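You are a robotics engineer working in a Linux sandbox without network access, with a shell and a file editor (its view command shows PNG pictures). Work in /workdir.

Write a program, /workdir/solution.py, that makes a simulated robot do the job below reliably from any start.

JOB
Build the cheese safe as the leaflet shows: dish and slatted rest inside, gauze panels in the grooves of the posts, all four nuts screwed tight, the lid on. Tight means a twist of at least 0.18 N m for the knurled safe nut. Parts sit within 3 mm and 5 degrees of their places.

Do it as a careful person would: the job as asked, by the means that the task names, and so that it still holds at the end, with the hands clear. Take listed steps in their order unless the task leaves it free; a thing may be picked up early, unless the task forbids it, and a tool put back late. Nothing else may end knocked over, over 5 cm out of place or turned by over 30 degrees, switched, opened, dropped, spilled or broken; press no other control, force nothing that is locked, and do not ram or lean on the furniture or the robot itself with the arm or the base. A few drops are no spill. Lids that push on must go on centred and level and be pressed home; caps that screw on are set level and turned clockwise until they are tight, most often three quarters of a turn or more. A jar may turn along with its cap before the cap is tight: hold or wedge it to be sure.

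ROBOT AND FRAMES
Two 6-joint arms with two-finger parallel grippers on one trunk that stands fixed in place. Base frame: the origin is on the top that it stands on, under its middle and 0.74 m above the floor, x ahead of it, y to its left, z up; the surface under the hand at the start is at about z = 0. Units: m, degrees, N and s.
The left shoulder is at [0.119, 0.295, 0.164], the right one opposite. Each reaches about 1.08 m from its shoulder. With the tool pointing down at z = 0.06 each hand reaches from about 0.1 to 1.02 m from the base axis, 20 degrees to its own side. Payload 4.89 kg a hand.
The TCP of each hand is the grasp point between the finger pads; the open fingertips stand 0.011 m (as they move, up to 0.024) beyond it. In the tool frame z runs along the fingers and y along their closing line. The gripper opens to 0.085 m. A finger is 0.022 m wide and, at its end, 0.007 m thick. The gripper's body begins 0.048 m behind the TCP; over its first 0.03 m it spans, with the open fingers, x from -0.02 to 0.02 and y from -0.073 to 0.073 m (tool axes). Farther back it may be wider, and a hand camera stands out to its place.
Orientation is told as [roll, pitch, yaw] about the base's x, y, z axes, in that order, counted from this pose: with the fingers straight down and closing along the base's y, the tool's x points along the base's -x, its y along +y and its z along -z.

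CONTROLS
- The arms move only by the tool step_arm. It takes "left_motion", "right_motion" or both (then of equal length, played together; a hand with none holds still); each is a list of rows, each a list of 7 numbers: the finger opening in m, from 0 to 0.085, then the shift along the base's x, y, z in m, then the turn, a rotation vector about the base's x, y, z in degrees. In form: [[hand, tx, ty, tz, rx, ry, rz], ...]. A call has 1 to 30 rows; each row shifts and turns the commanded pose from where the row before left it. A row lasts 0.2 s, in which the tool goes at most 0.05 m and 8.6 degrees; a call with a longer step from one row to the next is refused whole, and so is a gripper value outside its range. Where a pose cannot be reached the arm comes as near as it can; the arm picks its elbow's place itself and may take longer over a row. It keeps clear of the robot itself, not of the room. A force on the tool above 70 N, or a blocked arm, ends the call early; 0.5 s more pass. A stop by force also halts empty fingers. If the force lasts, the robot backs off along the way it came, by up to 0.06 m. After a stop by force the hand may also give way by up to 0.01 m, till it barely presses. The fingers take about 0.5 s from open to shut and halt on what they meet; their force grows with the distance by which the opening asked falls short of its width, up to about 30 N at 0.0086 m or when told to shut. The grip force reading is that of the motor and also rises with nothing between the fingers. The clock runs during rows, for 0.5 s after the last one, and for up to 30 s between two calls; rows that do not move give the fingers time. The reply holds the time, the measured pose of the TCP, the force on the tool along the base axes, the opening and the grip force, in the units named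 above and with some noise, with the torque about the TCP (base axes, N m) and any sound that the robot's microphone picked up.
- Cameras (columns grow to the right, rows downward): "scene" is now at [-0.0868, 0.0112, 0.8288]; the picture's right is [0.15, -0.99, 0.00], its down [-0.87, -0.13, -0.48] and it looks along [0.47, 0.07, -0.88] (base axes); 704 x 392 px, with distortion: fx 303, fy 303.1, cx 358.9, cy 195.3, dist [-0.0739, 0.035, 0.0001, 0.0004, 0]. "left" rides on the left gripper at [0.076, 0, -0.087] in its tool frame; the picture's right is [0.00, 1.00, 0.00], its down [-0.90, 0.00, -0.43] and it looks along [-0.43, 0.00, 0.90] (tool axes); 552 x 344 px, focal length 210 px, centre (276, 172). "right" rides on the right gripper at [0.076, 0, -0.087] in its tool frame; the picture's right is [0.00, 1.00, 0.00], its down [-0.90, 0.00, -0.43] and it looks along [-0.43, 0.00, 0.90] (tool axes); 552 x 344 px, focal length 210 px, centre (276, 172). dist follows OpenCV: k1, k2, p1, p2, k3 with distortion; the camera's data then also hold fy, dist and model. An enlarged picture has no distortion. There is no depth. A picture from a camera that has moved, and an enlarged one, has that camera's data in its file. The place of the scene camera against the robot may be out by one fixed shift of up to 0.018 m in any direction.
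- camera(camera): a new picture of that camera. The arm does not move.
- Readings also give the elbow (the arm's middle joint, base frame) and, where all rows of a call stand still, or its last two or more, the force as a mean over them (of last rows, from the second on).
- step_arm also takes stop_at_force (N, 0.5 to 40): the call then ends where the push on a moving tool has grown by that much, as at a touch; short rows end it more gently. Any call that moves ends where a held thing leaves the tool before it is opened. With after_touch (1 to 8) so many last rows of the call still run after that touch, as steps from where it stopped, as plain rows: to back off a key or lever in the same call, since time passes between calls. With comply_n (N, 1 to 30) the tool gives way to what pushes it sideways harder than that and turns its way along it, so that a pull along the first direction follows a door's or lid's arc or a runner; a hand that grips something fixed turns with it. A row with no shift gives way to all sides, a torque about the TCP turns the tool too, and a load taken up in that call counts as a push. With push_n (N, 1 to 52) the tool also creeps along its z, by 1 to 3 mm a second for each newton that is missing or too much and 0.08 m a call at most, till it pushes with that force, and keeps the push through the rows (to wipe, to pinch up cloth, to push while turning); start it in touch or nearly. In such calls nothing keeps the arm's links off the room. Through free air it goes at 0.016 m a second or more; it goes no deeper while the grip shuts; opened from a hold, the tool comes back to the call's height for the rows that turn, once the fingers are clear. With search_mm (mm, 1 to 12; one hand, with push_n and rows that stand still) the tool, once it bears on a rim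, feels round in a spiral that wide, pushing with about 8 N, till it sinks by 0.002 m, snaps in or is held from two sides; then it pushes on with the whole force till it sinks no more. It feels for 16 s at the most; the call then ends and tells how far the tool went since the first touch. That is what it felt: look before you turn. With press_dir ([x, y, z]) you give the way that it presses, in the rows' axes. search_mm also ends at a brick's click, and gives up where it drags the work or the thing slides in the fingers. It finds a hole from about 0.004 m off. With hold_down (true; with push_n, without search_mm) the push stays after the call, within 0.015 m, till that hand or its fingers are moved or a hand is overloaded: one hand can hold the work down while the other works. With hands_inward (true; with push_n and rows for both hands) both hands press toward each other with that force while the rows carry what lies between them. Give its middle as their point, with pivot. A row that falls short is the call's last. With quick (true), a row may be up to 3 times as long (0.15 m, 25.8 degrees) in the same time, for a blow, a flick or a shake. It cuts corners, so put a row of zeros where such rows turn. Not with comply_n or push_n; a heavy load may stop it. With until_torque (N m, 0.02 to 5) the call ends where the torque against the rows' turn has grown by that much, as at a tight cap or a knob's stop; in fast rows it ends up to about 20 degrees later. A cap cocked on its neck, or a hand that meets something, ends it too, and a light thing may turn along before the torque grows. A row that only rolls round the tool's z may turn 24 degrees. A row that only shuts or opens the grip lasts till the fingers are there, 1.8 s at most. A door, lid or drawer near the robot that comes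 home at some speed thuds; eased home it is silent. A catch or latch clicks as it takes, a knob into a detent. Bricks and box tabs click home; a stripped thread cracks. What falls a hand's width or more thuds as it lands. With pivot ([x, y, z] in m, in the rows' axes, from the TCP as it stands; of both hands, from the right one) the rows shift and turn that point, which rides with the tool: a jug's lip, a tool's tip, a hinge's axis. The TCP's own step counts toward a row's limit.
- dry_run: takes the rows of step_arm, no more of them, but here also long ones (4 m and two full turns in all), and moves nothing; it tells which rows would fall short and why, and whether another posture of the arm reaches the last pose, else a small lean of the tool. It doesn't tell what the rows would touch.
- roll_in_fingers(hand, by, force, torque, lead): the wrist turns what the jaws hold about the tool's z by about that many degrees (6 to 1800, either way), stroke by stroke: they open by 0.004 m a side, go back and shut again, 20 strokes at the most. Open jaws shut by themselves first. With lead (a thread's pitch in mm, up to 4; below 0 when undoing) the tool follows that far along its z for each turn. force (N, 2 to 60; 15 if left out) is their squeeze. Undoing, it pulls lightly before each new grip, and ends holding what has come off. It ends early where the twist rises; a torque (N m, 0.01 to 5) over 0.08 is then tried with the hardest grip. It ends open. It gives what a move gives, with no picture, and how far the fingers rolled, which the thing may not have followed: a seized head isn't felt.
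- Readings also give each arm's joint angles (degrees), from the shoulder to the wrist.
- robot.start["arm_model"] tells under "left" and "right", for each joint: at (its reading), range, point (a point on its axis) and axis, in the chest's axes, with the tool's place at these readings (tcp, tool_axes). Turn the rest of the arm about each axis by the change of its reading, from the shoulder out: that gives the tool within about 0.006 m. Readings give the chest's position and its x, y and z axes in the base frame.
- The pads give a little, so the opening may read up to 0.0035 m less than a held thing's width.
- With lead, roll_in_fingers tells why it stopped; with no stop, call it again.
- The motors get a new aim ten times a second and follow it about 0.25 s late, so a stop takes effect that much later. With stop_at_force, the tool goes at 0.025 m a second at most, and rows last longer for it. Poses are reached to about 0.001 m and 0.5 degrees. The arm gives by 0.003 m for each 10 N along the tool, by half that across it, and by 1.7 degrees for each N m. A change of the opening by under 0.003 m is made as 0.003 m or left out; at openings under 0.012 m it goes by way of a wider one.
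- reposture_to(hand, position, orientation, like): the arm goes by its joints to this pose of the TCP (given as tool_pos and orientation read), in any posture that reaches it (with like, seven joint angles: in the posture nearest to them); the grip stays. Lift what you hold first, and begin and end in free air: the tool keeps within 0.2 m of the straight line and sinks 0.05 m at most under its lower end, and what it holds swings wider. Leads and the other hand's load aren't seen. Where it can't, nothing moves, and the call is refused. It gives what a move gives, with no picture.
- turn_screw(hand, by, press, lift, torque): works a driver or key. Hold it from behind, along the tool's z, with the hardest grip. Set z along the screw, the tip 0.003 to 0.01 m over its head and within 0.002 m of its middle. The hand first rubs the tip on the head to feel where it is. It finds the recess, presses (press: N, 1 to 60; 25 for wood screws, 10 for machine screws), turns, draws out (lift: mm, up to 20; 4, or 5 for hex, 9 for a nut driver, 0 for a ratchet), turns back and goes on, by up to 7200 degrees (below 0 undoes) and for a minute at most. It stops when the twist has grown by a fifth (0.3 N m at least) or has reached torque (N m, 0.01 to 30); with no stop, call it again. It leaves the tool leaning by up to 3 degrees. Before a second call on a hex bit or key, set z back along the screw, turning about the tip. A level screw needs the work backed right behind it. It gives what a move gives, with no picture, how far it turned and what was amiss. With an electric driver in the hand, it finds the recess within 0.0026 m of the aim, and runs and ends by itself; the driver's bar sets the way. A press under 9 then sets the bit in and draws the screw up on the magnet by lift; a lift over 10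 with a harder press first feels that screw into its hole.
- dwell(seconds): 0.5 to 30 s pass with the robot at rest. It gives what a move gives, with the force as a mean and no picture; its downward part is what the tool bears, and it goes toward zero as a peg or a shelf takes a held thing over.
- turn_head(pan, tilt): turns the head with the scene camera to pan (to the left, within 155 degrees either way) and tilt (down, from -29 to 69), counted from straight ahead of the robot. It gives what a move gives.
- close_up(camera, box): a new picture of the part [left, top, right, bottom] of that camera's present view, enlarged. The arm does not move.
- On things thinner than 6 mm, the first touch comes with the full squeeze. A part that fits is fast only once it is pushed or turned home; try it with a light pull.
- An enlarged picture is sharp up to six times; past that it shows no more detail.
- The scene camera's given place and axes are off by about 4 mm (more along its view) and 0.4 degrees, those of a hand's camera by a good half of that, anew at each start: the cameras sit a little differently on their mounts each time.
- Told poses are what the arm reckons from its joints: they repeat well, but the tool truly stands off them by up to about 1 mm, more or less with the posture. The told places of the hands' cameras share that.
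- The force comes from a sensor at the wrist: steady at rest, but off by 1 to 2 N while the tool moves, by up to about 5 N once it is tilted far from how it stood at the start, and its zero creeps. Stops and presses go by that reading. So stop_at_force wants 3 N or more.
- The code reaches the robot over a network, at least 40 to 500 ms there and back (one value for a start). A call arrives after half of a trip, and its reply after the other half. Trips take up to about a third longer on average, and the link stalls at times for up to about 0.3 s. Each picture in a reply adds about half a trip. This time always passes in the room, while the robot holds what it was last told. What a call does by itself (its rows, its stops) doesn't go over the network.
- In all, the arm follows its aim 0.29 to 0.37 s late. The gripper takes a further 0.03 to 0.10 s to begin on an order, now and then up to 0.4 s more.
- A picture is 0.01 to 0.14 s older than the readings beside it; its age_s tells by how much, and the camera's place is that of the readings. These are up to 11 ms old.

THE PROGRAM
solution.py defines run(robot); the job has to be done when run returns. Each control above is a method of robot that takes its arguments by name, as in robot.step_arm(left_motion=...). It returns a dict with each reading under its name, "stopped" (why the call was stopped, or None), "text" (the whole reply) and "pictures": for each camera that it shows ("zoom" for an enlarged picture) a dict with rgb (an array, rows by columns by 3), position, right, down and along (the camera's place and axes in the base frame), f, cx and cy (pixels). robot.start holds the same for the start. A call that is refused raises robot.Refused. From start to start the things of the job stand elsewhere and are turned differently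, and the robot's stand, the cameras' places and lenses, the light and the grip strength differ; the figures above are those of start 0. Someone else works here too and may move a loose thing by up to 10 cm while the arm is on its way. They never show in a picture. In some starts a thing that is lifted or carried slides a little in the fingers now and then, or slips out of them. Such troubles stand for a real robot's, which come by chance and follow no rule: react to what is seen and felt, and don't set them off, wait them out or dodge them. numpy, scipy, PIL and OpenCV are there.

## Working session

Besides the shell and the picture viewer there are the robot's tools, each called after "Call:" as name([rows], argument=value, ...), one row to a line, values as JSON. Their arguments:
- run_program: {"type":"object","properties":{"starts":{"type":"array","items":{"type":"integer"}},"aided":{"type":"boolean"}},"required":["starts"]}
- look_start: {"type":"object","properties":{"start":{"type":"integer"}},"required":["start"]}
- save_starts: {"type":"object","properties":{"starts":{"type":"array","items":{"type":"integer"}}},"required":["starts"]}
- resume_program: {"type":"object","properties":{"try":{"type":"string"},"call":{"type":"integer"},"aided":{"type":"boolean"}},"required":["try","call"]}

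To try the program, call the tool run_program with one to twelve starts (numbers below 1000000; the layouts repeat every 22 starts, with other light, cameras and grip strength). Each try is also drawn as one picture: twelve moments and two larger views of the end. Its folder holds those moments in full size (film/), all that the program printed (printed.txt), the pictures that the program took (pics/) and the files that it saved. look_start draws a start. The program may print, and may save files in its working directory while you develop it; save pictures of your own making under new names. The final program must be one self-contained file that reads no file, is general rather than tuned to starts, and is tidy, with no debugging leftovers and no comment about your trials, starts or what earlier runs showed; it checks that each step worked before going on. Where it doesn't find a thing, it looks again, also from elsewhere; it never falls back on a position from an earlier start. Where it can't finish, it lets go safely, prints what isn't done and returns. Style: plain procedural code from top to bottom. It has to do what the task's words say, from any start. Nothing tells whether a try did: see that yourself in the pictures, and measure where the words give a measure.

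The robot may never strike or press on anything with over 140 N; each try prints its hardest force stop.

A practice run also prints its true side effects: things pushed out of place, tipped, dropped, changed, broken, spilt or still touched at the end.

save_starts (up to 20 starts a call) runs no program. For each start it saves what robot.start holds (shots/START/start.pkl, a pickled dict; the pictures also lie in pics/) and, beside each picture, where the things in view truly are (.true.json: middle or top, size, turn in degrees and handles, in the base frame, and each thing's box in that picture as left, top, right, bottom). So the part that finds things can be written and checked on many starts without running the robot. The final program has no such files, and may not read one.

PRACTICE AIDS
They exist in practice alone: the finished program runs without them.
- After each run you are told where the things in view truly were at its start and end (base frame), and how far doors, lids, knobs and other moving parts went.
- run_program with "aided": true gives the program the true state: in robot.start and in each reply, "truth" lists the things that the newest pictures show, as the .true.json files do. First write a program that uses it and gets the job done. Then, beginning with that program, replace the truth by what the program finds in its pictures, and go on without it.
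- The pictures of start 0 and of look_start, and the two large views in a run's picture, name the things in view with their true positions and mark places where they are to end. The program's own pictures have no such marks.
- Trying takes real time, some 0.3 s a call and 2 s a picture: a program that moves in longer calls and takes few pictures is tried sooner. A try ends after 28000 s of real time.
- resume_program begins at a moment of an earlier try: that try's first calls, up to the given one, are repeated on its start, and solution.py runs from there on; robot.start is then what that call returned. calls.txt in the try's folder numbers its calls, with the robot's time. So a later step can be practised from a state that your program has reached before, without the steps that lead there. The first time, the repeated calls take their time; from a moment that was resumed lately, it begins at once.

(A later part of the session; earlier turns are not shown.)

```bash
cd /workdir && cat src/g_steps.py exp/devlog.py
```

```text
# ---------------------------------------------------------------- getting ready

def note_rack(rack):
    note("rack", "stand", rack)
    for k, (kind, T) in enumerate(RACK):
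        note("%s %d" % (kind, k), kind, rack @ T)


def look_round():
    """Finds the base and both trays, and notes what the arms must keep off."""
    for hand in HANDS:
        straighten(hand)
        send(hand, line(tool(hand), raised(tool(hand), 0.39 - tool(hand)[2, 3])), still=0)
    pic = survey("right", ("safe", "frame", "lid"), (0.08, 0.5, -0.45, 0.25))
    tray = things["frame"]["pose"][:3, 3] * (1, 1, 0) - 0.056 * X
    note("tray", "tray", pose(tray))
    note("leaflet", "leaflet", pose(tray + (0.16, -0.075, 0)))
    note("furniture", "beyond", pose(tray + (0.335, 0.335, 0)))
    note_cloth(pic)
    for k, place in enumerate(brass_spots(pic, area_round(tray, 0.33))):
        note("nut %d" % k, "nut", pose(place * (1, 1, 0)))
    pic = survey("left", ("rack",), (0.15, 0.55, 0.15, 0.6))
    note_rack(things["rack"]["pose"])
    for name in ("rest", "dish"):
        spot("left", name, pic, area_round(things["rack"]["pose"][:3, 3] + 0.1 * X, 0.35))


def sliding_way(grasp, goal):
    """The clearest way along which the right hand can slide the base to the goal, and how much room it has."""
    start, best = things["safe"]["pose"], (-1.0, None)
    now["held"]["right"] = {"name": "safe", "pose": inverse(grasp), "width": 0.043}
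    for share, turned in ((0.5, 0.5), (0.7, 0.0), (0.25, 0.0), (0.25, 1.0), (0.0, 0.0)):
        place = start[:3, 3] + (goal - start)[:3, 3] * (share, 1, 0)
        between = pose(place, turn(turned * wrap(yaw_of(goal) - yaw_of(start)) * Z) @ start[:3, :3])
        way = line(start @ grasp, between @ grasp, 0.012, 4.0) + line(between @ grasp, goal @ grasp, 0.012, 4.0)
        rooms = np.minimum([clearance("right", [T], 0.044, ["table"]) for T in [start @ grasp] + way], 0.015)
        best = max(best, (rooms.min() - min(rooms[0], 0) + 0.1 * rooms.mean(), way), key=lambda b: b[0])
    now["held"]["right"] = None
    return best


def draw_base_out():
    """Slides the base to the site."""
    for _ in range(4):
        base = things["safe"]["pose"]
        goal = pose(site() + base[2, 3] * Z, yaw=90 + 180 * np.round((yaw_of(base) - 90) / 180))
        if apart(base, goal)[0] < 0.03 and apart(base, goal)[1] < 15:
            return
        options = []
        for side in (1, -1):
            for yaw in (90, -90):
                grasp = pose((side * 0.0412, 0, 0.038), pointing(yaw))
                if cramp("right", base @ grasp, 0.044, 0.15, ["safe"]) < 0.5:
                    options.append((sliding_way(grasp, goal)[0] - abs(posture("right", base @ grasp)["roll"]) / 1e5, grasp))
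        room, grasp = max(options, key=lambda option: option[0], default=(-1, None))
        log("drag room", room)
        if room < -0.004:
            raise Trouble("there is no room to slide the base out")
        set_grip("right", 0.047)
        travel("right", raised(base @ grasp, 0.15))
        if measure("right", "safe", 0.002):
            base = things["safe"]["pose"]
            send("right", line(tool("right"), raised(base @ grasp, 0.14)), still=0)
            if creep("right", raised(base @ grasp, 0.01), 0.005, 6.0):
                creep("right", raised(base @ grasp, -0.0005))
                log("in slot", show(inverse(base) @ tool("right")), state("right"))
                if tool("right")[2, 3] < base[2, 3] + 0.04:
                    set_grip("right", 0.0)
                    grasp = inverse(base) @ tool("right")
                    if opening("right") > 0.038:
                        send("right", sliding_way(grasp, goal)[1] or [], stop_at_force=25.0)
                        things["safe"]["pose"] = tool("right") @ inverse(grasp)
                    set_grip("right", 0.046)
            send("right", line(tool("right"), raised(tool("right"), 0.19 - tool("right")[2, 3]), 0.02))
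        if not measure("right", "safe", 0.003):
            locate("safe", "safe", things["safe"]["pose"][:3, 3])
    raise Trouble("the base could not be slid out")


def prepare(hand, names):
    """Calibrates a hand's camera, and corrects the poses of the things that it has found before."""
    work_with(hand)
    try:
        calibrate(hand)
    except Trouble as trouble:
        log("TROUBLE", trouble)
        locate("safe", "safe", things["safe"]["pose"][:3, 3])
        calibrate(hand)
    for name in names:
        if name in things:
            pics = [now["first seen"].pop(name)]
            things[name]["pose"], _ = fit(name, things[name]["pose"], pics, (0.004,) * 3 + (0.3,) * 3, ignore=list(things))
            log("refit", name, show(things[name]["pose"]), "%.2f" % _)


def get_ready():
    look_round()
    prepare("right", ("frame", "lid"))
    draw_base_out()
    prepare("left", ("rack", "rest"))
    note_rack(things["rack"]["pose"])
    now["first seen"].clear()  # dev


# ---------------------------------------------------------------- the steps of the leaflet

# For each kind, in the leaflet's order: the hand that sets it in, its places in the safe, its turns that are all
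# the same there, and the heights over its place at which it enters something.
STEPS = {
    "dish": ("left", [pose(SEAT * Z)], ANY_WAY, [0.005]),
    "rest": ("left", [pose(SEAT * Z)], (0, 180), [0.005]),
    "post": ("left", [pose((x, y, SEAT), yaw=yaw) for (x, y), yaw in zip(CORNERS, (180, 270, 0, 90))], (0,), [0.144, 0.121, 0.005]),
    "long": ("left", [pose((0, y, BASE_TOP)) for y in (-0.062, 0.062)], (0, 180), [0.111]),
    "short": ("left", [pose((x, 0, BASE_TOP), yaw=90) for x in (-0.095, 0.095)], (0, 180), [0.111]),
    "frame": ("right", [pose(0.131 * Z)], (0, 180), [0.028, 0.004]),
    "nut": ("right", [pose((x, y, 0.143 + NUT_REST)) for x, y in CORNERS], ANY_WAY, [0.016 - NUT_REST]),
    "lid": ("right", [pose(0.135 * Z)], (0, 180), [0.008]),
}


def free_places(kind):
    _, places, turns, _ = STEPS[kind]
    return [place @ pose(yaw=yaw) for place in places for yaw in turns
            if all(other != kind or apart(place, taken)[0] > 0.01 for other, taken in now["built"].values())]


def take_for(name, places, rise):
    """Takes a part with a hand that can bring it to one of these places. Returns that hand and the place's number."""
    kind = things[name]["kind"]
    for hand in (STEPS[kind][0], OTHER[STEPS[kind][0]]):
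        work_with(hand)
        set_grip(hand, GRIPS[kind][3])
        grasp = plan_grasp(hand, name, places, rise) if places else None
        if grasp is not None:
            reach_for(hand, name, grasp)
            take_up(hand, name, grasp)
            return hand, best_place(hand, kind, grasp, places, rise)[1]
    return None, None


def restack(name):
    """Sets a part that cannot go straight into the safe down anew on free ground, as near upright as the hand can turn it."""
    kind = things[name]["kind"]
    for landings in landings_of(kind):
        places = spare_places(name, landings)
        hand, number = take_for(name, places, 0.04)
        if hand:
            return put_down(hand, [places[number]] + sorted(places, key=lambda place: apart(place, places[number])[1]))
    for hand in HANDS if kind in PANELS else ():
        work_with(hand)
        if scoop(hand, name):
            return put_down(hand)
    if not things.pop("cloth", None):
        raise Stuck("no hand can take the %s" % name)


def set_in(name):
    """Takes a part from where it lies and sets it into a free place of the safe. Returns that place, or None."""
    kind = things[name]["kind"]
    places, entries = free_places(kind), STEPS[kind][3]
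    hand, number = take_for(name, [things["safe"]["pose"] @ place for place in places], entries[0] + 0.03)
    if hand is None:
        return restack(name)
    place = places[number]
    for _ in range(6 if kind in PANELS else 3):
        line_up(hand, place, entries[0] + 0.014)
        checkpoint(name + " lined up", place=place)
        if lower(hand, place, entries):
            if kind == "lid":
                creep(hand, aim(hand, place, -0.008), 0.001, 12.0)
            let_go(hand)
            return place if sits_in(hand, name, place) else None
        creep(hand, aim(hand, place, entries[0] + 0.02), 0.005, 20.0)
    raise Trouble("the %s did not go in" % name)


def regain(name):
    """After a mishap: frees the hand and finds the safe again. Returns the part's place if it has ended up in one."""
    hand = now["working"]
    if now["held"][hand]:
        lift_clear(hand)
        put_down(hand)
    set_grip(hand, 0.04)
    lift_clear(hand)
    if not (look_at(hand, middle_of("safe", things["safe"]["pose"]), 0.3, ignore=["safe", name]) and measure(hand, "safe", 0.004)):
        locate("safe", "safe", things["safe"]["pose"][:3, 3])
    last = inverse(things["safe"]["pose"]) @ things[name]["pose"]
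    place = min(free_places(things[name]["kind"]), key=lambda place: np.dot(apart(place, last), (1, 1e-4)))
    return place if np.hypot(*(place - last)[:2, 3]) < 0.015 and sits_in(now["working"], name, place) else None


def find_again(name):
    """Looks for a part anew: if it has not been carried far, first where it last rested."""
    kind, last = things[name]["kind"], things[name]["pose"]
    note(name, kind, things[name].get("from", last))
    if np.hypot(*(things[name]["pose"] - last)[:2, 3]) > 0.04 or not confirm(now["working"], name):
        locate(name, kind, middle_of(kind, last))


def next_part(kind, passed=()):
    """The name of the next loose part of a kind, with its pose known."""
    hand = STEPS[kind][0]
    work_with(hand)
    for name in sorted((name for name in things if things[name]["kind"] == kind), key=lambda name: things[name]["pose"][:2, 3] @ (-0.3, 1)):
        if name in things and name not in passed and (kind not in ROUND or confirm(hand, name)):
            return name
    if passed:
        return None
    name = "%s %d" % (kind, 10 + len(now["built"]))
    locate(name, kind, things["rack"]["pose"][:3, 3] + 0.23 * X if hand == "left" else things["tray"]["pose"][:3, 3] - 0.2 * X)
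    return name


def install(kind):
    """Sets one part of a kind into the safe, starting anew from wherever it is when something goes wrong."""
    now.update(leeway=0.0, missed=0, deadline=now["reply"]["clock"] + PATIENCE)
    name, passed = next_part(kind), []
    while in_time():
        try:
            place = set_in(name)
        except Stuck:
            log("STUCK", name, show(things[name]["pose"]))
            checkpoint("stuck " + name)
            passed.append(name)
            name = next_part(kind, passed)
            if name is None:
                if not give_leeway():
                    raise
                name, passed = passed[0], []
            continue
        except Trouble as trouble:
            log("TROUBLE", trouble)
            checkpoint("trouble " + name)
            now["missed"] += isinstance(trouble, Missed)
            place = regain(name)
        if place is not None:
            build_in(name, screw_tight(now["working"], name, place) if kind == "nut" else place)
            checkpoint(name + " done")
            return
        find_again(name)
    raise Trouble("the %s could not be set in" % name)
import pickle, base64, zlib, time, traceback
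LOG = open("log.txt", "w")
T0 = time.time()
def log(*a):
    print("%6.1f" % now["reply"].get("clock", 0), *a, *(["wall %.0f cpu %.0f" % (time.time() - T0, time.process_time())] if a[0] == "CHECKPOINT" else []), file=LOG, flush=True)
def show(T):
    return "[%.1f %.1f %.1f | %.1f %.1f %.1f]" % (*(T[:3, 3] * 1e3), *Rotation.from_matrix(T[:3, :3]).as_euler("xyz", degrees=True))
def state(h):
    r = now["reply"]
    return "tool %s F %s T %s w %.4f g %.0f" % (show(tool(h) @ pose(R=DOWN)), r[h + "_force"], r[h + "_torque"], r[h + "_grip_width"], r[h + "_grasp_force"])
class Counting:
    def __init__(s, r, n=0): s.r, s.n, s.start, s.Refused = r, n, r.start, r.Refused
    def __getattr__(s, k):
        def f(**kw):
            s.n += 1
            out = getattr(s.r, k)(**kw)
            s.last = out
            if k in ('camera', 'close_up') and out.get('truth') is not None: now['truth'] = out['truth']
            return out
        return f
def checkpoint(label, **extra):
    n = now["robot"].n
    log("CHECKPOINT", label, "call", n)
    pickle.dump(dict(things=things, now={k: v for k, v in now.items() if k not in ("robot", "reply")}, reply={k: v for k, v in now["reply"].items() if k != "pictures"}, cloth=SHAPES.get("cloth"), extra=extra, n=n), open("cp_%d.pkl" % n, "wb"))
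def restore(robot, blob):
    d = pickle.loads(zlib.decompress(base64.b64decode(blob)))
    things.clear(); things.update(d["things"]); now.clear(); now.update(d["now"]); now.update(robot=Counting(robot, d["n"]), reply=d["reply"])
    if d["cloth"]: SHAPES["cloth"] = d["cloth"]
    SHAPES["safe"] = merged([("base", np.eye(4)), *now["built"].values()])
    return d["extra"]
def guarded(f):
    try: f()
    except Exception as e:
        log(traceback.format_exc()); print("FAILED", repr(e)); checkpoint("failed")
KEPT = [0]
def keep_pics(name, pics, force=False, place=None, radius=None):
    if not (force or name[:4] in ("long", "shor", "stuc")): return
    KEPT[0] += 1
    out = []
    for pic in pics:
        q = {k: v for k, v in pic.items() if k not in ("log", "blurred", "tints")}
        q["jpg"] = cv2.imencode(".jpg", np.clip(np.exp(pic["log"]) - 8 + 0.5, 0, 255).astype(np.uint8)[:, :, ::-1], [1, 95])[1]
        out.append(q)
    f = "k_%03d_%s.pkl" % (KEPT[0], name.replace(" ", ""))
    pickle.dump(dict(pics=out, things=things, now={k: v for k, v in now.items() if k not in ("robot", "reply")}, reply={k: v for k, v in now["reply"].items() if k != "pictures"}, cloth=SHAPES.get("cloth"), extra=name, place=place, radius=radius, truth=now.get("truth")), open(f, "wb"))
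    log("kept", f)
```

```bash
cd /workdir && cat src/c_arm.py
```

```text
# ---------------------------------------------------------------- the arms' shape and clearance

WRIST, OFFSET, UPPER, FORE, SHOULDER_Z = 0.2423, 0.134, 0.425, 0.392, 0.164
ROLL_LIMIT, MARGIN = 171.0, 0.016
BRUSHED, LEEWAYS = ("post", "long", "short", "mast", "cloth"), (0.0, 0.004, 0.009)
WATCH = {"left": (70, 60), "right": (-48, -60)}


def tip_reach(width):
    """How far the fingertips stand beyond the TCP at this opening."""
    return 0.0244 - 0.0572 * (1 - np.sqrt(1 - (width / 0.1144 - 0.087) ** 2))


def posture(hand, T):
    """Where the arm's joints stand for this tool pose, or None when it is out of reach."""
    side, foot = SIDE[hand], now["foot"][hand]
    wrist = T[:3, 3] - WRIST * T[:3, 2]
    span = np.hypot(*(wrist - foot)[:2])
    if span < OFFSET + 0.012:
        return None
    pan = np.arctan2(wrist[1] - foot[1], wrist[0] - foot[0]) + side * np.arcsin(OFFSET / span)
    out, across = np.array([np.cos(pan), np.sin(pan), 0]), np.array([-np.sin(pan), np.cos(pan), 0])
    link = np.cross(T[:3, 2], across)
    if np.linalg.norm(link) < 0.3:
        return None
    link = unit(link)
    heel = wrist - 0.1 * link
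    r, h = (heel - foot) @ out, heel[2] - SHOULDER_Z
    reach = np.hypot(r, h)
    if not 0.15 < reach < 0.80:
        return None
    lift = np.arctan2(h, r) + np.arccos((UPPER ** 2 + reach ** 2 - FORE ** 2) / (2 * UPPER * reach))
    if not -15 < np.degrees(lift) < 170:
        return None
    shoulder = foot + SHOULDER_Z * Z
    return {"pan": np.degrees(pan), "inward": -side * across, "shoulder": shoulder, "wrist": wrist, "heel": heel,
            "elbow": shoulder + UPPER * (np.cos(lift) * out + np.sin(lift) * Z),
            "roll": np.degrees(np.arctan2(-link @ T[:3, 1], -link @ T[:3, 0]))}


def beads(a, b, radius, count):
    """Spheres in a row, each as x, y, z and radius."""
    return np.c_[np.linspace(a, b, count), np.full(count, radius)]


def hand_spheres(width):
    tip, w = tip_reach(width), width / 2
    spheres = [beads((0, 0, -0.24), (0, 0, -0.12), 0.041, 6), beads((0, -0.02, -0.085), (0, 0.02, -0.085), 0.026, 3),
               beads((0, -0.008, -0.066), (0, 0.008, -0.066), 0.02, 2), beads((-0.045, 0, -0.103), (0.08, 0, -0.1), 0.021, 6)]
    for s in (-1, 1):
        for x in (-0.0075, 0, 0.0075):
            spheres.append(beads((x, s * (w + 0.0035), tip - 0.0035), (x, s * (w + 0.0035), tip - 0.009), 0.0037, 2))
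        for x in (-0.005, 0.005):
            spheres.append(beads((x, s * (w + 0.0063), tip - 0.012), (x, s * (w + 0.0063), tip - 0.04), 0.0068, 5))
            spheres.append(beads((x, s * (w + 0.018), tip - 0.052), (x, s * (0.054 + 0.1 * w), -0.058 - 0.5 * w), 0.013, 4))
    return np.vstack(spheres)


def moved(T, spheres):
    return np.c_[apply(T, spheres[:, :3]), spheres[:, 3]]


def arm_spheres(p):
    """The shoulder with the upper arm, and the rest of the arm up to the wrist."""
    s, e, n = p["shoulder"], p["elbow"], p["inward"]
    upper = [beads(s, s + 0.155 * n, 0.062, 7), beads(s + 0.138 * n, e + 0.138 * n, 0.052, 12),
             beads(s - 0.12 * Z, s - 0.04 * Z, 0.072, 3)]
    end = p["heel"] - 0.127 * n
    lower = [beads(e + 0.15 * n, e, 0.062, 4), beads(e, end + 0.036 * unit(end - e), 0.043, 13),
             beads(p["heel"] - 0.15 * n, p["heel"], 0.044, 5), beads(p["heel"], p["wrist"], 0.046, 4)]
    return np.vstack(upper), np.vstack(lower)


def part_spheres(kind):
    """Spheres that fill a part's solids."""
    spheres = []
    for solid in SHAPES[kind]["solids"]:
        radius = min(solid[3:6].min(), 0.012)
        half = solid[3:6] - radius
        axes = [np.linspace(-h, h, int(np.ceil(2 * h / 0.016)) + 1) for h in half]
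        grid = np.stack(np.meshgrid(*axes), -1).reshape(-1, 3)
        if solid[6]:
            grid[:, :2] *= np.minimum(half[0] / (np.hypot(grid[:, :1], grid[:, 1:2]) + 1e-9), 1)
        spheres.append(np.c_[grid + solid[:3], np.full(len(grid), radius)])
    return np.vstack(spheres)


def sphere_gap(a, b):
    return (np.linalg.norm(a[:, None, :3] - b[None, :, :3], axis=2) - a[:, 3:] - b[:, 3]).min()


def placed(solids, T):
    """Solids at a pose: their axes, middles, half sizes, and which of them are round."""
    return np.tile(T[:3, :3], (len(solids), 1, 1)), apply(T, solids[:, :3]), solids[:, 3:6], solids[:, 6] > 0


def joined(each):
    return [np.concatenate(column) for column in zip(placed(np.zeros((0, 7)), np.eye(4)), *each)]


def solids_of(names, leeway=0.0):
    """The solids of these things; those that may be brushed are made smaller by the leeway."""
    parts = [(things[name]["kind"], things[name]["pose"]) for name in names]
    return joined([placed(SHAPES[kind]["solids"] - (kind in BRUSHED) * leeway * np.array([0, 0, 0, 1, 1, 1, 0]), T) for kind, T in parts])


def solid_gap(spheres, solids):
    axes, middle, half, is_round = solids
    if not len(middle):
        return 1.0
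    local = np.abs((spheres[None, :, :3] - middle[:, None]) @ axes)
    local[is_round, :, 0] = np.hypot(local[is_round, :, 0], local[is_round, :, 1])
    local[is_round, :, 1] = -1
    out = local - half[:, None]
    return (np.linalg.norm(np.maximum(out, 0), axis=2) + np.minimum(out.max(2), 0) - spheres[:, 3]).min()


def clearance(hand, poses, width=None, ignore=(), load=True):
    """The least gap between the arm, with what it holds, and everything else, over these poses."""
    held = now["held"][hand]
    solids = solids_of([n for n in things if n not in [*ignore, *(h and h["name"] for h in now["held"].values())]], now["leeway"])
    mine = hand_spheres(now["width"][hand] if width is None else width)
    cargo = moved(held["pose"], part_spheres(things[held["name"]]["kind"])) if held and load else np.zeros((0, 4))
    other = OTHER[hand]
    others = moved(tool(other), hand_spheres(OPEN))
    if posture(other, tool(other)):
        others = np.vstack([others, *arm_spheres(posture(other, tool(other)))])
    least = 1.0
    for T in poses:
        p = posture(hand, T)
        if p is None or abs(p["roll"]) > ROLL_LIMIT:
            return -1.0
        upper, lower = arm_spheres(p)
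        end = moved(T, np.vstack([mine, cargo]))
        everything = np.vstack([upper[:-3], lower, end])
        least = min(least, solid_gap(everything, solids), sphere_gap(end, upper) - 0.005,
                    sphere_gap(everything, others) - 0.02)
        if least < -0.02:
            break
    return least


# ---------------------------------------------------------------- moving

def take_in(reply):
    if "left_tool_pos" in reply:
        now["reply"] = reply
        for hand, held in now["held"].items():
            if held:
                things[held["name"]]["pose"] = tool(hand) @ held["pose"]
    return reply


def tool(hand):
    reply = now["reply"]
    R = Rotation.from_euler("xyz", reply[hand + "_orientation"], degrees=True).as_matrix()
    return pose(reply[hand + "_tool_pos"], R @ DOWN)


def opening(hand):
    return now["reply"][hand + "_grip_width"]


def force(hand):
    return np.array(now["reply"][hand + "_force"])


def is_holding(hand):
    held = now["held"][hand]
    return held is not None and abs(opening(hand) + 0.0008 - held["width"]) < 0.0035


def rows_for(hand, poses):
    """The rows that take the tool through these poses, from where it stands."""
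    return [[now["grip"][hand], *(B[:3, 3] - A[:3, 3]).tolist(), *turn_vector(B[:3, :3] @ A[:3, :3].T).tolist()]
            for A, B in zip([tool(hand)] + poses, poses)]


def send(hand, poses, still=2, **options):
    """Plays the poses as rows. Returns False when the call was stopped."""
    rows = rows_for(hand, poses) + [[now["grip"][hand], 0, 0, 0, 0, 0, 0]] * still
    for first in range(0, len(rows), 30):
        stopped = take_in(now["robot"].step_arm(**{hand + "_motion": rows[first:first + 30]}, **options))["stopped"]
        if now["held"][hand] and not is_holding(hand):
            name, now["held"][hand] = now["held"][hand]["name"], None
            log("SLIP", name, state(hand), stopped and stopped[:60], now["reply"].get("sound"))
            raise Trouble("the %s slipped out of the fingers" % name)
        if stopped:
            log("STOP", stopped[:90] if "as was asked" in stopped else "HARD " + stopped, state(hand), now["reply"].get("sound") or "")
            return False
    return True


def paced(curve, step, angle, ease=True):
    """Poses along a curve on 0 to 1, at most this far apart, with a soft start and end."""
    marks = np.linspace(0, 1, 13)
    probes = [curve(t) for t in marks]
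    cost = [max(d / step, a / angle, 1e-9) for d, a in (apart(A, B) for A, B in zip(probes, probes[1:]))]
    total = np.r_[0, np.cumsum(cost)]
    count = int(np.ceil(total[-1]))
    weights = [0.5] + [1.0] * (count - 1) + [0.5] if ease and total[-1] > 0.5 else [1.0] * count
    return [curve(t) for t in np.interp(np.cumsum(weights) / sum(weights) * total[-1], total, marks)]


def line(A, B, step=0.04, angle=7.5, ease=True):
    spin = turn_vector(B[:3, :3] @ A[:3, :3].T)
    return paced(lambda t: pose(A[:3, 3] + t * (B[:3, 3] - A[:3, 3]), turn(t * spin) @ A[:3, :3]), step, angle, ease)


def arc(hand, A, B):
    """The way from A to B round the arm's foot, turning the hand the way that its last joint allows."""
    foot, ends = now["foot"][hand], []
    for T in (A, B):
        p = posture(hand, T)
        if p is None:
            return None
        upright = swing(T[:3, 2], -Z) @ T[:3, :3] @ DOWN
        guess = p["pan"] + p["roll"]
        yaw = guess + wrap(yaw_of(upright) - guess)
        x, y, _ = p["wrist"] - foot
        ends.append(np.r_[np.hypot(x, y), np.arctan2(y, x), T[2, 3], yaw, turn_vector(turn(-yaw * Z) @ T[:3, :3] @ DOWN)])

    def curve(t):
        v = ends[0] + t * (ends[1] - ends[0])
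        R = turn(v[3] * Z) @ turn(v[4:]) @ DOWN
        place = foot + v[0] * np.array([np.cos(v[1]), np.sin(v[1]), 0]) + WRIST * R[:, 2]
        return pose((place[0], place[1], v[2]), R)
    return paced(curve, 0.045, 8.2)


def shortfall(hand, way, ends, enough):
    """By how much a way misses its margin; near a cramped end the margin is no wider than the room there."""
    worst, least = 0.0, min([0.009] + [room - 0.002 for _, room in ends])
    halves = [pose((P[:3, 3] + Q[:3, 3]) / 2, turn(turn_vector(Q[:3, :3] @ P[:3, :3].T) / 2) @ P[:3, :3]) for P, Q in zip(way, way[1:])]
    for T in way[::-1] + halves:
        margin = min([MARGIN] + [room - 0.002 + 0.25 * np.hypot(*(T - end)[:2, 3]) for end, room in ends])
        room = clearance(hand, [T])
        worst = max(worst, margin - room if room > least else 1.0)
        if worst > enough:
            break
    return worst


def route(hand, goal, start=None):
    """The lowest clear way to the goal: up, across and down. None when there is none."""
    start = tool(hand) if start is None else start
    if clearance(hand, [goal]) < 0:
        return None
    ends = [(T, clearance(hand, [T]) - now["leeway"]) for T in (start, goal)]
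    low = min(start[2, 3], goal[2, 3])
    heights = [(start[2, 3], goal[2, 3])] + [(max(z, start[2, 3]), max(z, goal[2, 3])) for z in np.arange(low + 0.04, 0.5, 0.04)]
    best = (MARGIN, None)
    for za, zb in heights:
        A, B = raised(start, za - start[2, 3]), raised(goal, zb - goal[2, 3])
        across = arc(hand, A, B)
        if across is not None:
            way = (line(start, A) if za > start[2, 3] else []) + across + (line(B, goal) if zb > goal[2, 3] else [])
            best = min(best, (shortfall(hand, [start] + way, ends, best[0]), way), key=lambda b: b[0])
            if best[0] <= 0:
                break
    return best[1]


def detour(hand, goal):
    """A way to the goal through a pose in the open, for where there is no plain one. None when there is none."""
    for pan, (reach, height) in itertools.product((0, -25, 25), ((0.42, 0.3), (0.34, 0.16))):
        between = pose(now["foot"][hand] + turn(pan * Z) @ (reach, -SIDE[hand] * OFFSET, height), pointing(pan))
        second = route(hand, goal, between)
        first = second and route(hand, between)
        if first:
            return first + second
    return None


def is_taken(hand, way):
    """Whether the robot itself would take this way to its end."""
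    way = way[::-1][::len(way) // 28 + 1][::-1]
    return "fall short" not in now["robot"].dry_run(**{hand + "_motion": rows_for(hand, way)})["text"]


def give_leeway():
    """Lets the arms pass closer to things from now on. Returns False when they may come no closer."""
    before, now["leeway"] = now["leeway"], min((leeway for leeway in LEEWAYS if leeway > now["leeway"]), default=LEEWAYS[-1])
    log("LEEWAY", now["leeway"])
    return now["leeway"] > before


def travel(hand, goal, way=None):
    way = way or route(hand, goal) or detour(hand, goal)
    while way is None:
        if not give_leeway():
            raise Trouble("the %s arm has no clear way" % hand)
        way = route(hand, goal) or detour(hand, goal)
    arrived = send(hand, way)
    distance, angle = apart(tool(hand), goal)
    if not arrived or distance > 0.006 or angle > 2.5:
        raise Trouble("the %s arm did not arrive" % hand)


def creep(hand, goal, step=0.001, limit=4.0):
    """Moves in a straight line. Returns False where the tool touched something on the way."""
    return send(hand, line(tool(hand), goal, step, 1.0, ease=False), stop_at_force=limit)


def lift_clear(hand):
    """Raises the hand, and what it holds, straight up until it is free of everything."""
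    heights = np.arange(0.035, 0.2, 0.02)
    rise = next((h for h in heights if clearance(hand, [raised(tool(hand), h)]) > 0.002), heights[0])
    creep(hand, raised(tool(hand), rise), 0.005, 15.0)


def straighten(hand):
    """Brings an arm that stands with its shoulder or elbow turned over into the posture that all ways are planned for."""
    for pan, reach, height in itertools.product((0, 25, -25, 50), (0.36, 0.26), (0.42, 0.5)):
        p = posture(hand, tool(hand))
        if p and np.linalg.norm(p["elbow"] - now["reply"][hand + "_elbow"]) < 0.1:
            return
        place = now["foot"][hand] + turn(pan * Z) @ (reach, -SIDE[hand] * OFFSET, height)
        like = [-SIDE[hand] * pan, 0, 0, 90, 90, 90, -SIDE[hand] * pan]
        try:
            take_in(now["robot"].reposture_to(hand=hand, position=place.tolist(), orientation=[0, 0, 0], like=like))
        except now["robot"].Refused:
            continue
    raise Trouble("the %s arm stands turned over" % hand)


def site():
    """The free ground between the trays, where both arms reach all of the safe."""
    return np.array([0.41, (things["rack"]["pose"][1, 3] + things["tray"]["pose"][1, 3]) / 2, 0])


def park(hand):
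    """Takes an arm out of the other's way; where it can, so that its camera watches the site from the side."""
    goals = [viewpoint(site() + 0.15 * Z, 0.44, yaw, 52) for yaw in WATCH[hand]]
    goals += [pose((0.5, site()[1] + SIDE[hand] * aside, 0.37), DOWN) for aside in (0.4, 0.35, 0.3, 0.25, 0.2, 0.15)]
    for goal in goals:
        way = clearance(hand, [goal]) > 0.015 and route(hand, goal)
        if way and is_taken(hand, way):
            return travel(hand, goal, way)


def work_with(hand):
    if now["working"] != hand:
        park(OTHER[hand])
        now["working"] = hand


def set_grip(hand, width):
    now["grip"][hand] = float(np.clip(width, 0, OPEN))
    send(hand, [], still=1)
    now["width"][hand] = opening(hand)


def begin(robot):
    things.clear()
    SHAPES["safe"] = SHAPES["base"]
    now.clear()
    now.update(robot=robot, reply=robot.start, held=dict.fromkeys(HANDS), grip=dict.fromkeys(HANDS, OPEN),
               width=dict.fromkeys(HANDS, OPEN), mount={hand: np.eye(4) for hand in HANDS}, built={}, working=None, leeway=0.0)
    now.update({"first seen": {}, "missed": 0, "deadline": PATIENCE, "chance": np.random.default_rng(0)})
    chest = np.array(robot.start["chest position"]) * (1, 1, 0)
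    now["foot"] = {hand: chest + robot.start["arm_model"][hand]["point"][0] for hand in HANDS}
    note("mast", "mast", pose(chest - 0.02 * X))
    note("table", "table", np.eye(4))
```

```bash
cd /workdir && cat src/e_find.py
```

```text
# ---------------------------------------------------------------- looking

TABLE = (0.0, 0.75, -0.6, 0.72)
GOOD = 0.36

# For each kind: the height that it usually stands at, how far it may then lean, and the turns that look different.
STANDS = {
    "safe": (0.0, 0.15, range(0, 180, 3)), "dish": (0.004, 10.0, [0]), "rest": (0.004, 4.0, range(0, 180, 4)),
    "post": (TRAY_TOP, 1.0, range(0, 360, 10)), "long": (TRAY_TOP, 1.0, range(0, 180, 3)),
    "short": (TRAY_TOP, 1.0, range(0, 180, 3)), "frame": (0.018, 0.5, range(0, 180, 3)),
    "lid": (TRAY_TOP, 1.0, range(0, 180, 3)), "nut": (0.004, 6.0, [0]), "rack": (0.0, 0.15, range(0, 360, 3)),
}


def angle_between(a, b):
    return np.degrees(np.arccos(np.clip(unit(a) @ unit(b), -1, 1)))


def view_is_free(hand, T, target, ignore):
    eye = (T @ CAMERA)[:3, 3]
    arms = [p for p in (posture(hand, T), posture(OTHER[hand], tool(OTHER[hand]))) if p]
    spheres = np.vstack([np.vstack(arm_spheres(p)) for p in arms] + [moved(tool(OTHER[hand]), hand_spheres(OPEN))])
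    others = solids_of([name for name in things if name not in ignore])
    return sphere_gap(beads(target, eye, 0.01, 12)[:-3], spheres) > 0 and not hidden(eye, target[None], others)[0]


def look_at(hand, target, distance, earlier=(), ignore=(), face=None):
    """Brings a hand's camera to where it sees the target: from another side than in the earlier pictures, and a face not edge-on."""
    roll, options = posture(hand, tool(hand))["roll"], []
    for farther, lean, yaw in itertools.product((0, 0.05), (10, -12, 34, 52), range(-180, 180, 20)):
        T = viewpoint(target, distance + farther, yaw, lean)
        p, ray = posture(hand, T), (T @ CAMERA)[:3, 3] - target
        if p and all(angle_between(ray, camera_of(pic)[:3, 3] - target) > 21 for pic in earlier):
            cost = abs(p["roll"] - roll) / 120 + abs(p["roll"]) / 300 + abs(lean - 10) / 40 + 30 * farther
            edge_on = 0.0 if face is None else max(0.35 - abs(unit(ray) @ face), 0)
            options.append((cost + 6 * edge_on + 5 * (not view_is_free(hand, T, target, ignore)), T))
    for _, T in sorted(options, key=lambda option: option[0]):
        way = clearance(hand, [T]) > 0.015 and route(hand, T)
        if way and is_taken(hand, way):
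            return send(hand, way)
    return False


def fits(kind, T, pics, slack, ignore=(), **options):
    """The part's pose in the pictures and how sure that is, which is less where the colour is not the part's."""
    T, share = fit(kind, T, pics, slack, ignore=ignore, **options)
    colour = max(colour_share(kind, T, pic, ignore) for pic in pics)
    log("   fit", kind, show(T), "share %.2f" % share, now.get("weak"), "colour %.2f" % colour, "zoom %.1f" % (pics[-1]["f"] / FOCAL))
    return T, share * min(0.6 + 0.7 * colour, 1.0)


def slack_of(kind, shift, lean):
    """How far the pose of a part that stands about upright may be off."""
    spin = 0.001 if kind in ROUND else min(np.degrees(shift / np.abs(SHAPES[kind]["points"][:, 0]).max()), 6)
    return shift, shift, min(shift, 0.0006 + 0.0006 * lean), lean, 0.1 if kind in PANELS else lean, spin


def measure(hand, name, shift):
    """Fits a thing in a close picture near its known pose. Returns the picture, or None when the thing is not there."""
    kind, T = things[name]["kind"], things[name]["pose"]
    pic = picture(hand, bounds(kind, T, 0.004 + 2 * shift))
    slack = slack_of(kind, shift, 0.7 if kind in ROUND else STANDS[kind][1]) if tilt_of(T) < 5 else (0.0012,) * 3 + (0.7,) * 3
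    T, share = fits(kind, T, [pic], slack, [name], axes=T[:3, :3])
    if share < GOOD:
        return None
    things[name]["pose"] = T
    return pic


def spot(hand, kind, pic, area):
    """Searches an area of a picture for an upright thing and checks the best matches in close pictures."""
    height, lean, yaws = STANDS[kind]
    slack = (0.003,) * 3 + slack_of(kind, 0.003, lean)[3:]
    matches = [fits(kind, T, [pic], slack) for T in search(kind, pic, area, pose(height * Z), yaws)]
    for T, share in sorted(matches, key=lambda match: -match[1]):
        if share > 0.7 * GOOD:
            close = picture(hand, bounds(kind, T, 0.012))
            T, share = fits(kind, T, [close], slack)
            if share > GOOD + 0.05:
                now["first seen"][kind] = close
                return note(kind, kind, T)


def area_round(place, radius):
    return (max(place[0] - radius, TABLE[0]), min(place[0] + radius, TABLE[1]),
            max(place[1] - radius, TABLE[2]), min(place[1] + radius, TABLE[3]))


def two_views(hand, name, kind, place, radius, distance, face=None):
    """Pictures a place from two sides."""
    corners, pics = place + (radius + 0.8 * size_of(kind)) * np.array(list(itertools.product((-1, 1), (-1, 1), (-0.3, 0.3)))), []
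    for _ in range(2):
        if look_at(hand, place, distance, pics, [name], face):
            pics.append(picture(hand, corners))
    return pics


def look_alikes(kind, T):
    """A pose of a part, and the other poses that are easily taken for it."""
    middle = pose(middle_of(kind, np.eye(4)))
    spins = {"post": [90 * Z, 180 * Z, 270 * Z], "short": [90 * Y], "dish": [180 * X]}.get(kind, [])
    poses = [T] + [T @ middle @ pose(R=turn(spin)) @ inverse(middle) for spin in spins]
    if kind == "nut":
        poses.append(T @ NUT_TURNED_OVER)
        poses += [pose(middle_of(kind, T), turn(yaw * Z) @ turn(90 * Y)) @ inverse(middle) for yaw in range(0, 360, 30)]
    return poses


def identify(name, kind, pics, starts):
    """The likeliest pose of a part near these first guesses, any way up, and how sure that is."""
    apart_from = [other for other in things if other not in (name, "cloth") and not (things[other]["kind"] == kind == "nut")]
    options, others = [], solids_of(apart_from)
    for T in starts:
        if kind == "nut" and len(options) > 2 and max(option[1] for option in options) > 0.56:
            break
        for shift, lean in ((0.003, 7) if kind == "nut" else (0.002, 5), (0.002, 2)):
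            T, share = fits(kind, T, pics, (shift,) * 3 + (lean,) * 3, [name])
        gap = solid_gap(moved(T, part_spheres(kind)), others)
        share *= gap > -0.03
        log("option", show(T), "%.2f gap %.1f" % (share, gap * 1e3))
        options.append((share - 25 * np.clip(abs(gap), 0.0015, 0.005), share, T))
    _, share, T = max(options, key=lambda option: option[0])
    if kind in OVERTURNS and T[2, 2] < 0:
        T = T @ OVERTURNS[kind]
    if kind in ROUND:
        T[:3, :3] = turn(np.degrees(np.arctan2(T[1, 2], T[0, 2])) * Z) @ turn(tilt_of(T) * Y)
    if tilt_of(T) < (18 if kind in ROUND else 4):
        level = pose(middle_of(kind, T), yaw=yaw_of(T)) @ pose(-middle_of(kind, np.eye(4)))
        level, level_share = fits(kind, level, pics, (0.002,) * 3 + (0.01, 0.01, 1), [name])
        T, share = (level, level_share) if level_share > share - 0.04 else (T, share)
    log("inspected", name, len(pics), show(T), "%.2f" % share, "hunt", now["hunt"].round(2))
    built = [middle_of(kind, things["safe"]["pose"] @ there) for other, there in now["built"].values() if other == kind]
    return T, share * all(np.linalg.norm(middle_of(kind, T) - middle) > 0.015 for middle in built)


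def confirm(hand, name):
    """Looks closely at a thing that is thought to lie at its noted place, and forgets it when it is not there."""
    kind, T = things[name]["kind"], things[name]["pose"]
    place, share = middle_of(kind, T), 0.0
    pics = two_views(hand, name, kind, place, 0.02, 0.135 + 1.3 * size_of(kind), T[:3, 1] if kind in PANELS else None)
    keep_pics(name, pics, now.get("keep"), place, 0.02)  # dev
    if pics:
        noted = [T @ pose(R=turn(lean * X)) for lean in ((0, -7, 7) if kind in PANELS else (0,))]
        T, share = identify(name, kind, pics, noted + look_alikes(kind, hunt(kind, pics, place, 0.02, [name])[0]))
    if share < GOOD + 0.06:
        del things[name]
        return False
    for other in [n for n in things if things[n]["kind"] == kind and np.linalg.norm(middle_of(kind, things[n]["pose"]) - middle_of(kind, T)) < 0.015]:
        del things[other]
    note(name, kind, T)
    return True


def guesses(name, kind, pics, place):
    """Poses round a place at which these pictures may show a part, the likeliest first."""
    spots = [spot for pic in pics for spot in brass_spots(pic, area_round(place, 0.2))] if kind == "nut" else []
    log("spots", np.round(spots, 3).tolist())
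    twice = [(a + b) / 2 for a, b in itertools.combinations(spots, 2) if np.linalg.norm(a - b) < 0.02]
    once = [a for a in spots if all(np.linalg.norm(a - b) > 0.02 for b in twice)]
    keep_pics(name, pics, now.get("keep"), place, 0.13)  # dev
    hunted = [identify(name, kind, pics, look_alikes(kind, T)[:4]) for T in hunt(kind, pics, place, 0.13, [name])] if pics else []
    likely = [T for T, share in sorted(hunted, key=lambda match: -match[1])[:2] if share > 0.8 * GOOD]
    return [pose(spot * (1, 1, 0)) for spot in twice] + likely + [pose(spot * (1, 1, 0)) for spot in once[:2]]


def locate(name, kind, near):
    """Looks for a thing round a place, and then over the table in ever wider circles."""
    things.pop(name, None)
    near = np.array([near[0], near[1], 0.03])
    cells = [np.array([x, y, 0.03]) for x in (0.12, 0.32, 0.52) for y in np.arange(-0.48, 0.7, 0.2)]
    cells = [cell for cell in sorted(cells, key=lambda cell: np.linalg.norm(cell - near)) if np.linalg.norm(cell - near) < 0.5]
    for place in [near] + cells:
        if not in_time():
            break
        if now["working"] is None or SIDE[now["working"]] * place[1] < -0.12 and not any(now["held"].values()):
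            work_with("left" if place[1] > 0 else "right")
        for T in guesses(name, kind, two_views(now["working"], name, kind, place, 0.13, 0.33), place):
            note(name, kind, T)
            if confirm(now["working"], name):
                return
    raise Trouble("the %s was not found" % name)


def lookout(hand, target):
    """A high tool pose from which the camera sees the target, with the arm's first joint as it stands."""
    wrist = now["foot"][hand] + turn(posture(hand, tool(hand))["pan"] * Z) @ (0.38, -SIDE[hand] * OFFSET, 0.63)
    R = DOWN
    for _ in range(4):
        eye = wrist + R @ (CAMERA[:3, 3] + WRIST * Z)
        R = swing(DOWN @ CAMERA[:3, :3] @ unit([0, -0.25, 1]), unit(target - eye)) @ DOWN
    return pose(wrist + WRIST * R[:, 2], R)


def survey(hand, wanted, area):
    """Looks over an area from above, without swinging the shoulder across things that are not yet known."""
    middle = np.array([area[0] + area[1], area[2] + area[3], 0.06]) / 2
    for offset in ((0, 0, 0), (-0.12, 0, 0), (0.12, 0, 0), (0, 0.15, 0), (0, -0.15, 0)):
        send(hand, arc(hand, tool(hand), lookout(hand, middle + offset)) or [])
        pic = picture(hand)
        for name in wanted:
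            if name not in things:
                spot(hand, name, pic, area)
        if all(name in things for name in wanted):
            return pic
    raise Trouble("the %s was not found" % " and the ".join(name for name in wanted if name not in things))


def note_cloth(pic):
    """Notes a heap of blue cloth as a hill of cylinders, so that the arms keep off it."""
    cell = 0.004
    grid, uv, shown = ground_grid(pic, TABLE[:2] + (TABLE[2] - 0.15, 0.0), 0.02, cell)
    mask = np.uint8((sample(likeness(pic, "blue"), uv) > 0.15) & shown)
    count, labels, sizes, _ = cv2.connectedComponentsWithStats(cv2.morphologyEx(mask, cv2.MORPH_CLOSE, np.ones((5, 5))))
    heaps = [k for k in range(1, count) if sizes[k, 4] * cell ** 2 > 0.008]
    if not heaps:
        return
    rim = max(cv2.findContours(np.uint8(labels == max(heaps, key=lambda k: sizes[k, 4])), cv2.RETR_EXTERNAL, cv2.CHAIN_APPROX_NONE)[0], key=len)
    depth = cv2.distanceTransform(cv2.drawContours(0 * mask, [rim], 0, 1, -1), cv2.DIST_L2, 5) * cell
    solids = []
    for inset, height in ((0.004, 0.03), (0.025, 0.065), (0.045, 0.10), (0.06, 0.13)):
        left = depth - inset
        for _ in range(6 if inset < 0.01 else 2):
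            i, j = np.unravel_index(left.argmax(), left.shape)
            if left[i, j] > 0.004:
                solids.append(cylinder(*grid[i, j, :2], left[i, j], 0, height))
                left = cv2.circle(left, (int(j), int(i)), int(left[i, j] / cell), 0, -1)
    SHAPES["cloth"] = shape(solids)
    note("cloth", "cloth", np.eye(4))


def brass_spots(pic, area):
    """The middles of the nut-sized brass patches that a picture shows in the area, but for those of known things."""
    cell = 0.0015
    grid, uv, shown = ground_grid(pic, area, 0.013, cell)
    brass = np.float32((sample(likeness(pic, "brass") - likeness(pic, "wood"), uv) > 0.1) & shown)
    disc = cv2.getStructuringElement(cv2.MORPH_ELLIPSE, (17, 17))
    filled, spots = cv2.filter2D(brass, -1, disc / disc.sum()), []
    while filled.max() > 0.35 and len(spots) < 8:
        i, j = np.unravel_index(filled.argmax(), filled.shape)
        near = np.linalg.norm(grid - grid[i, j], axis=2) < 0.018
        spots.append(grid[near & (brass > 0)].mean(0))
        filled[np.linalg.norm(grid - spots[-1], axis=2) < 0.023] = 0
    known = solids_of([name for name in things if things[name]["kind"] in ("nut", "safe")])
    return [spot for spot in spots if not hidden(camera_of(pic)[:3, 3], spot[None], known)[0]]


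def calibrate(hand):
    """Finds how the camera sits on its hand, from views of the base with the hand rolled, and from a touch on it."""
    above, pics = things["safe"]["pose"][:3, 3] + 0.25 * Z, []
    pan = posture(hand, pose(above, DOWN))["pan"]
    for roll in (-120, 120, 0):
        T = pose(above, pointing(pan + roll))
        way = route(hand, T)
        if way:
            travel(hand, T, way)
            pic = picture(hand, bounds("safe", things["safe"]["pose"], 0.012))
            seen, share = fits("safe", things["safe"]["pose"], [pic], (0.004,) * 3 + (0.3, 0.3, 2.0), ["safe"])
            if share > GOOD:
                things["safe"]["pose"] = seen
                pics.append(pic)
    if len(pics) < 2:
        raise Trouble("the %s camera has no good view of the base" % hand)
    base, _ = fits("safe", things["safe"]["pose"], pics, (0.003, 0.003, 0.002, 0.1, 0.1, 1.0), ["safe"], calibrate=True)
    things["safe"]["pose"] = base
    touches = [base @ pose((0.042 * side, 0, BASE_TOP + tip_reach(0)), pointing(yaw)) for side in (1, -1) for yaw in (90, -90)]
    touch = max(touches, key=lambda T: min(clearance(hand, [raised(T, h) for h in (0.01, 0.08, 0.15)], 0.0), 0.012) - apart(T, tool(hand))[1] / 1e5)
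    set_grip(hand, 0.0)
    travel(hand, raised(touch, 0.018))
    if creep(hand, raised(touch, -0.015)):
        raise Trouble("the %s hand did not feel the base" % hand)
    error = tool(hand)[2, 3] - touch[2, 3]
    send(hand, line(tool(hand), raised(touch, 0.15), 0.03), still=0)
    if abs(error) > 0.014:
        raise Trouble("the %s hand felt the base at a wrong height" % hand)
    things["safe"]["pose"] = raised(base, error)
    now["mount"][hand] = inverse(CAMERA) @ pose(-error * Z) @ CAMERA @ now["mount"][hand]
    log("mount", hand, show(now["mount"][hand]), len(pics), "touch error %.1f" % (error * 1e3), show(things["safe"]["pose"]))
```

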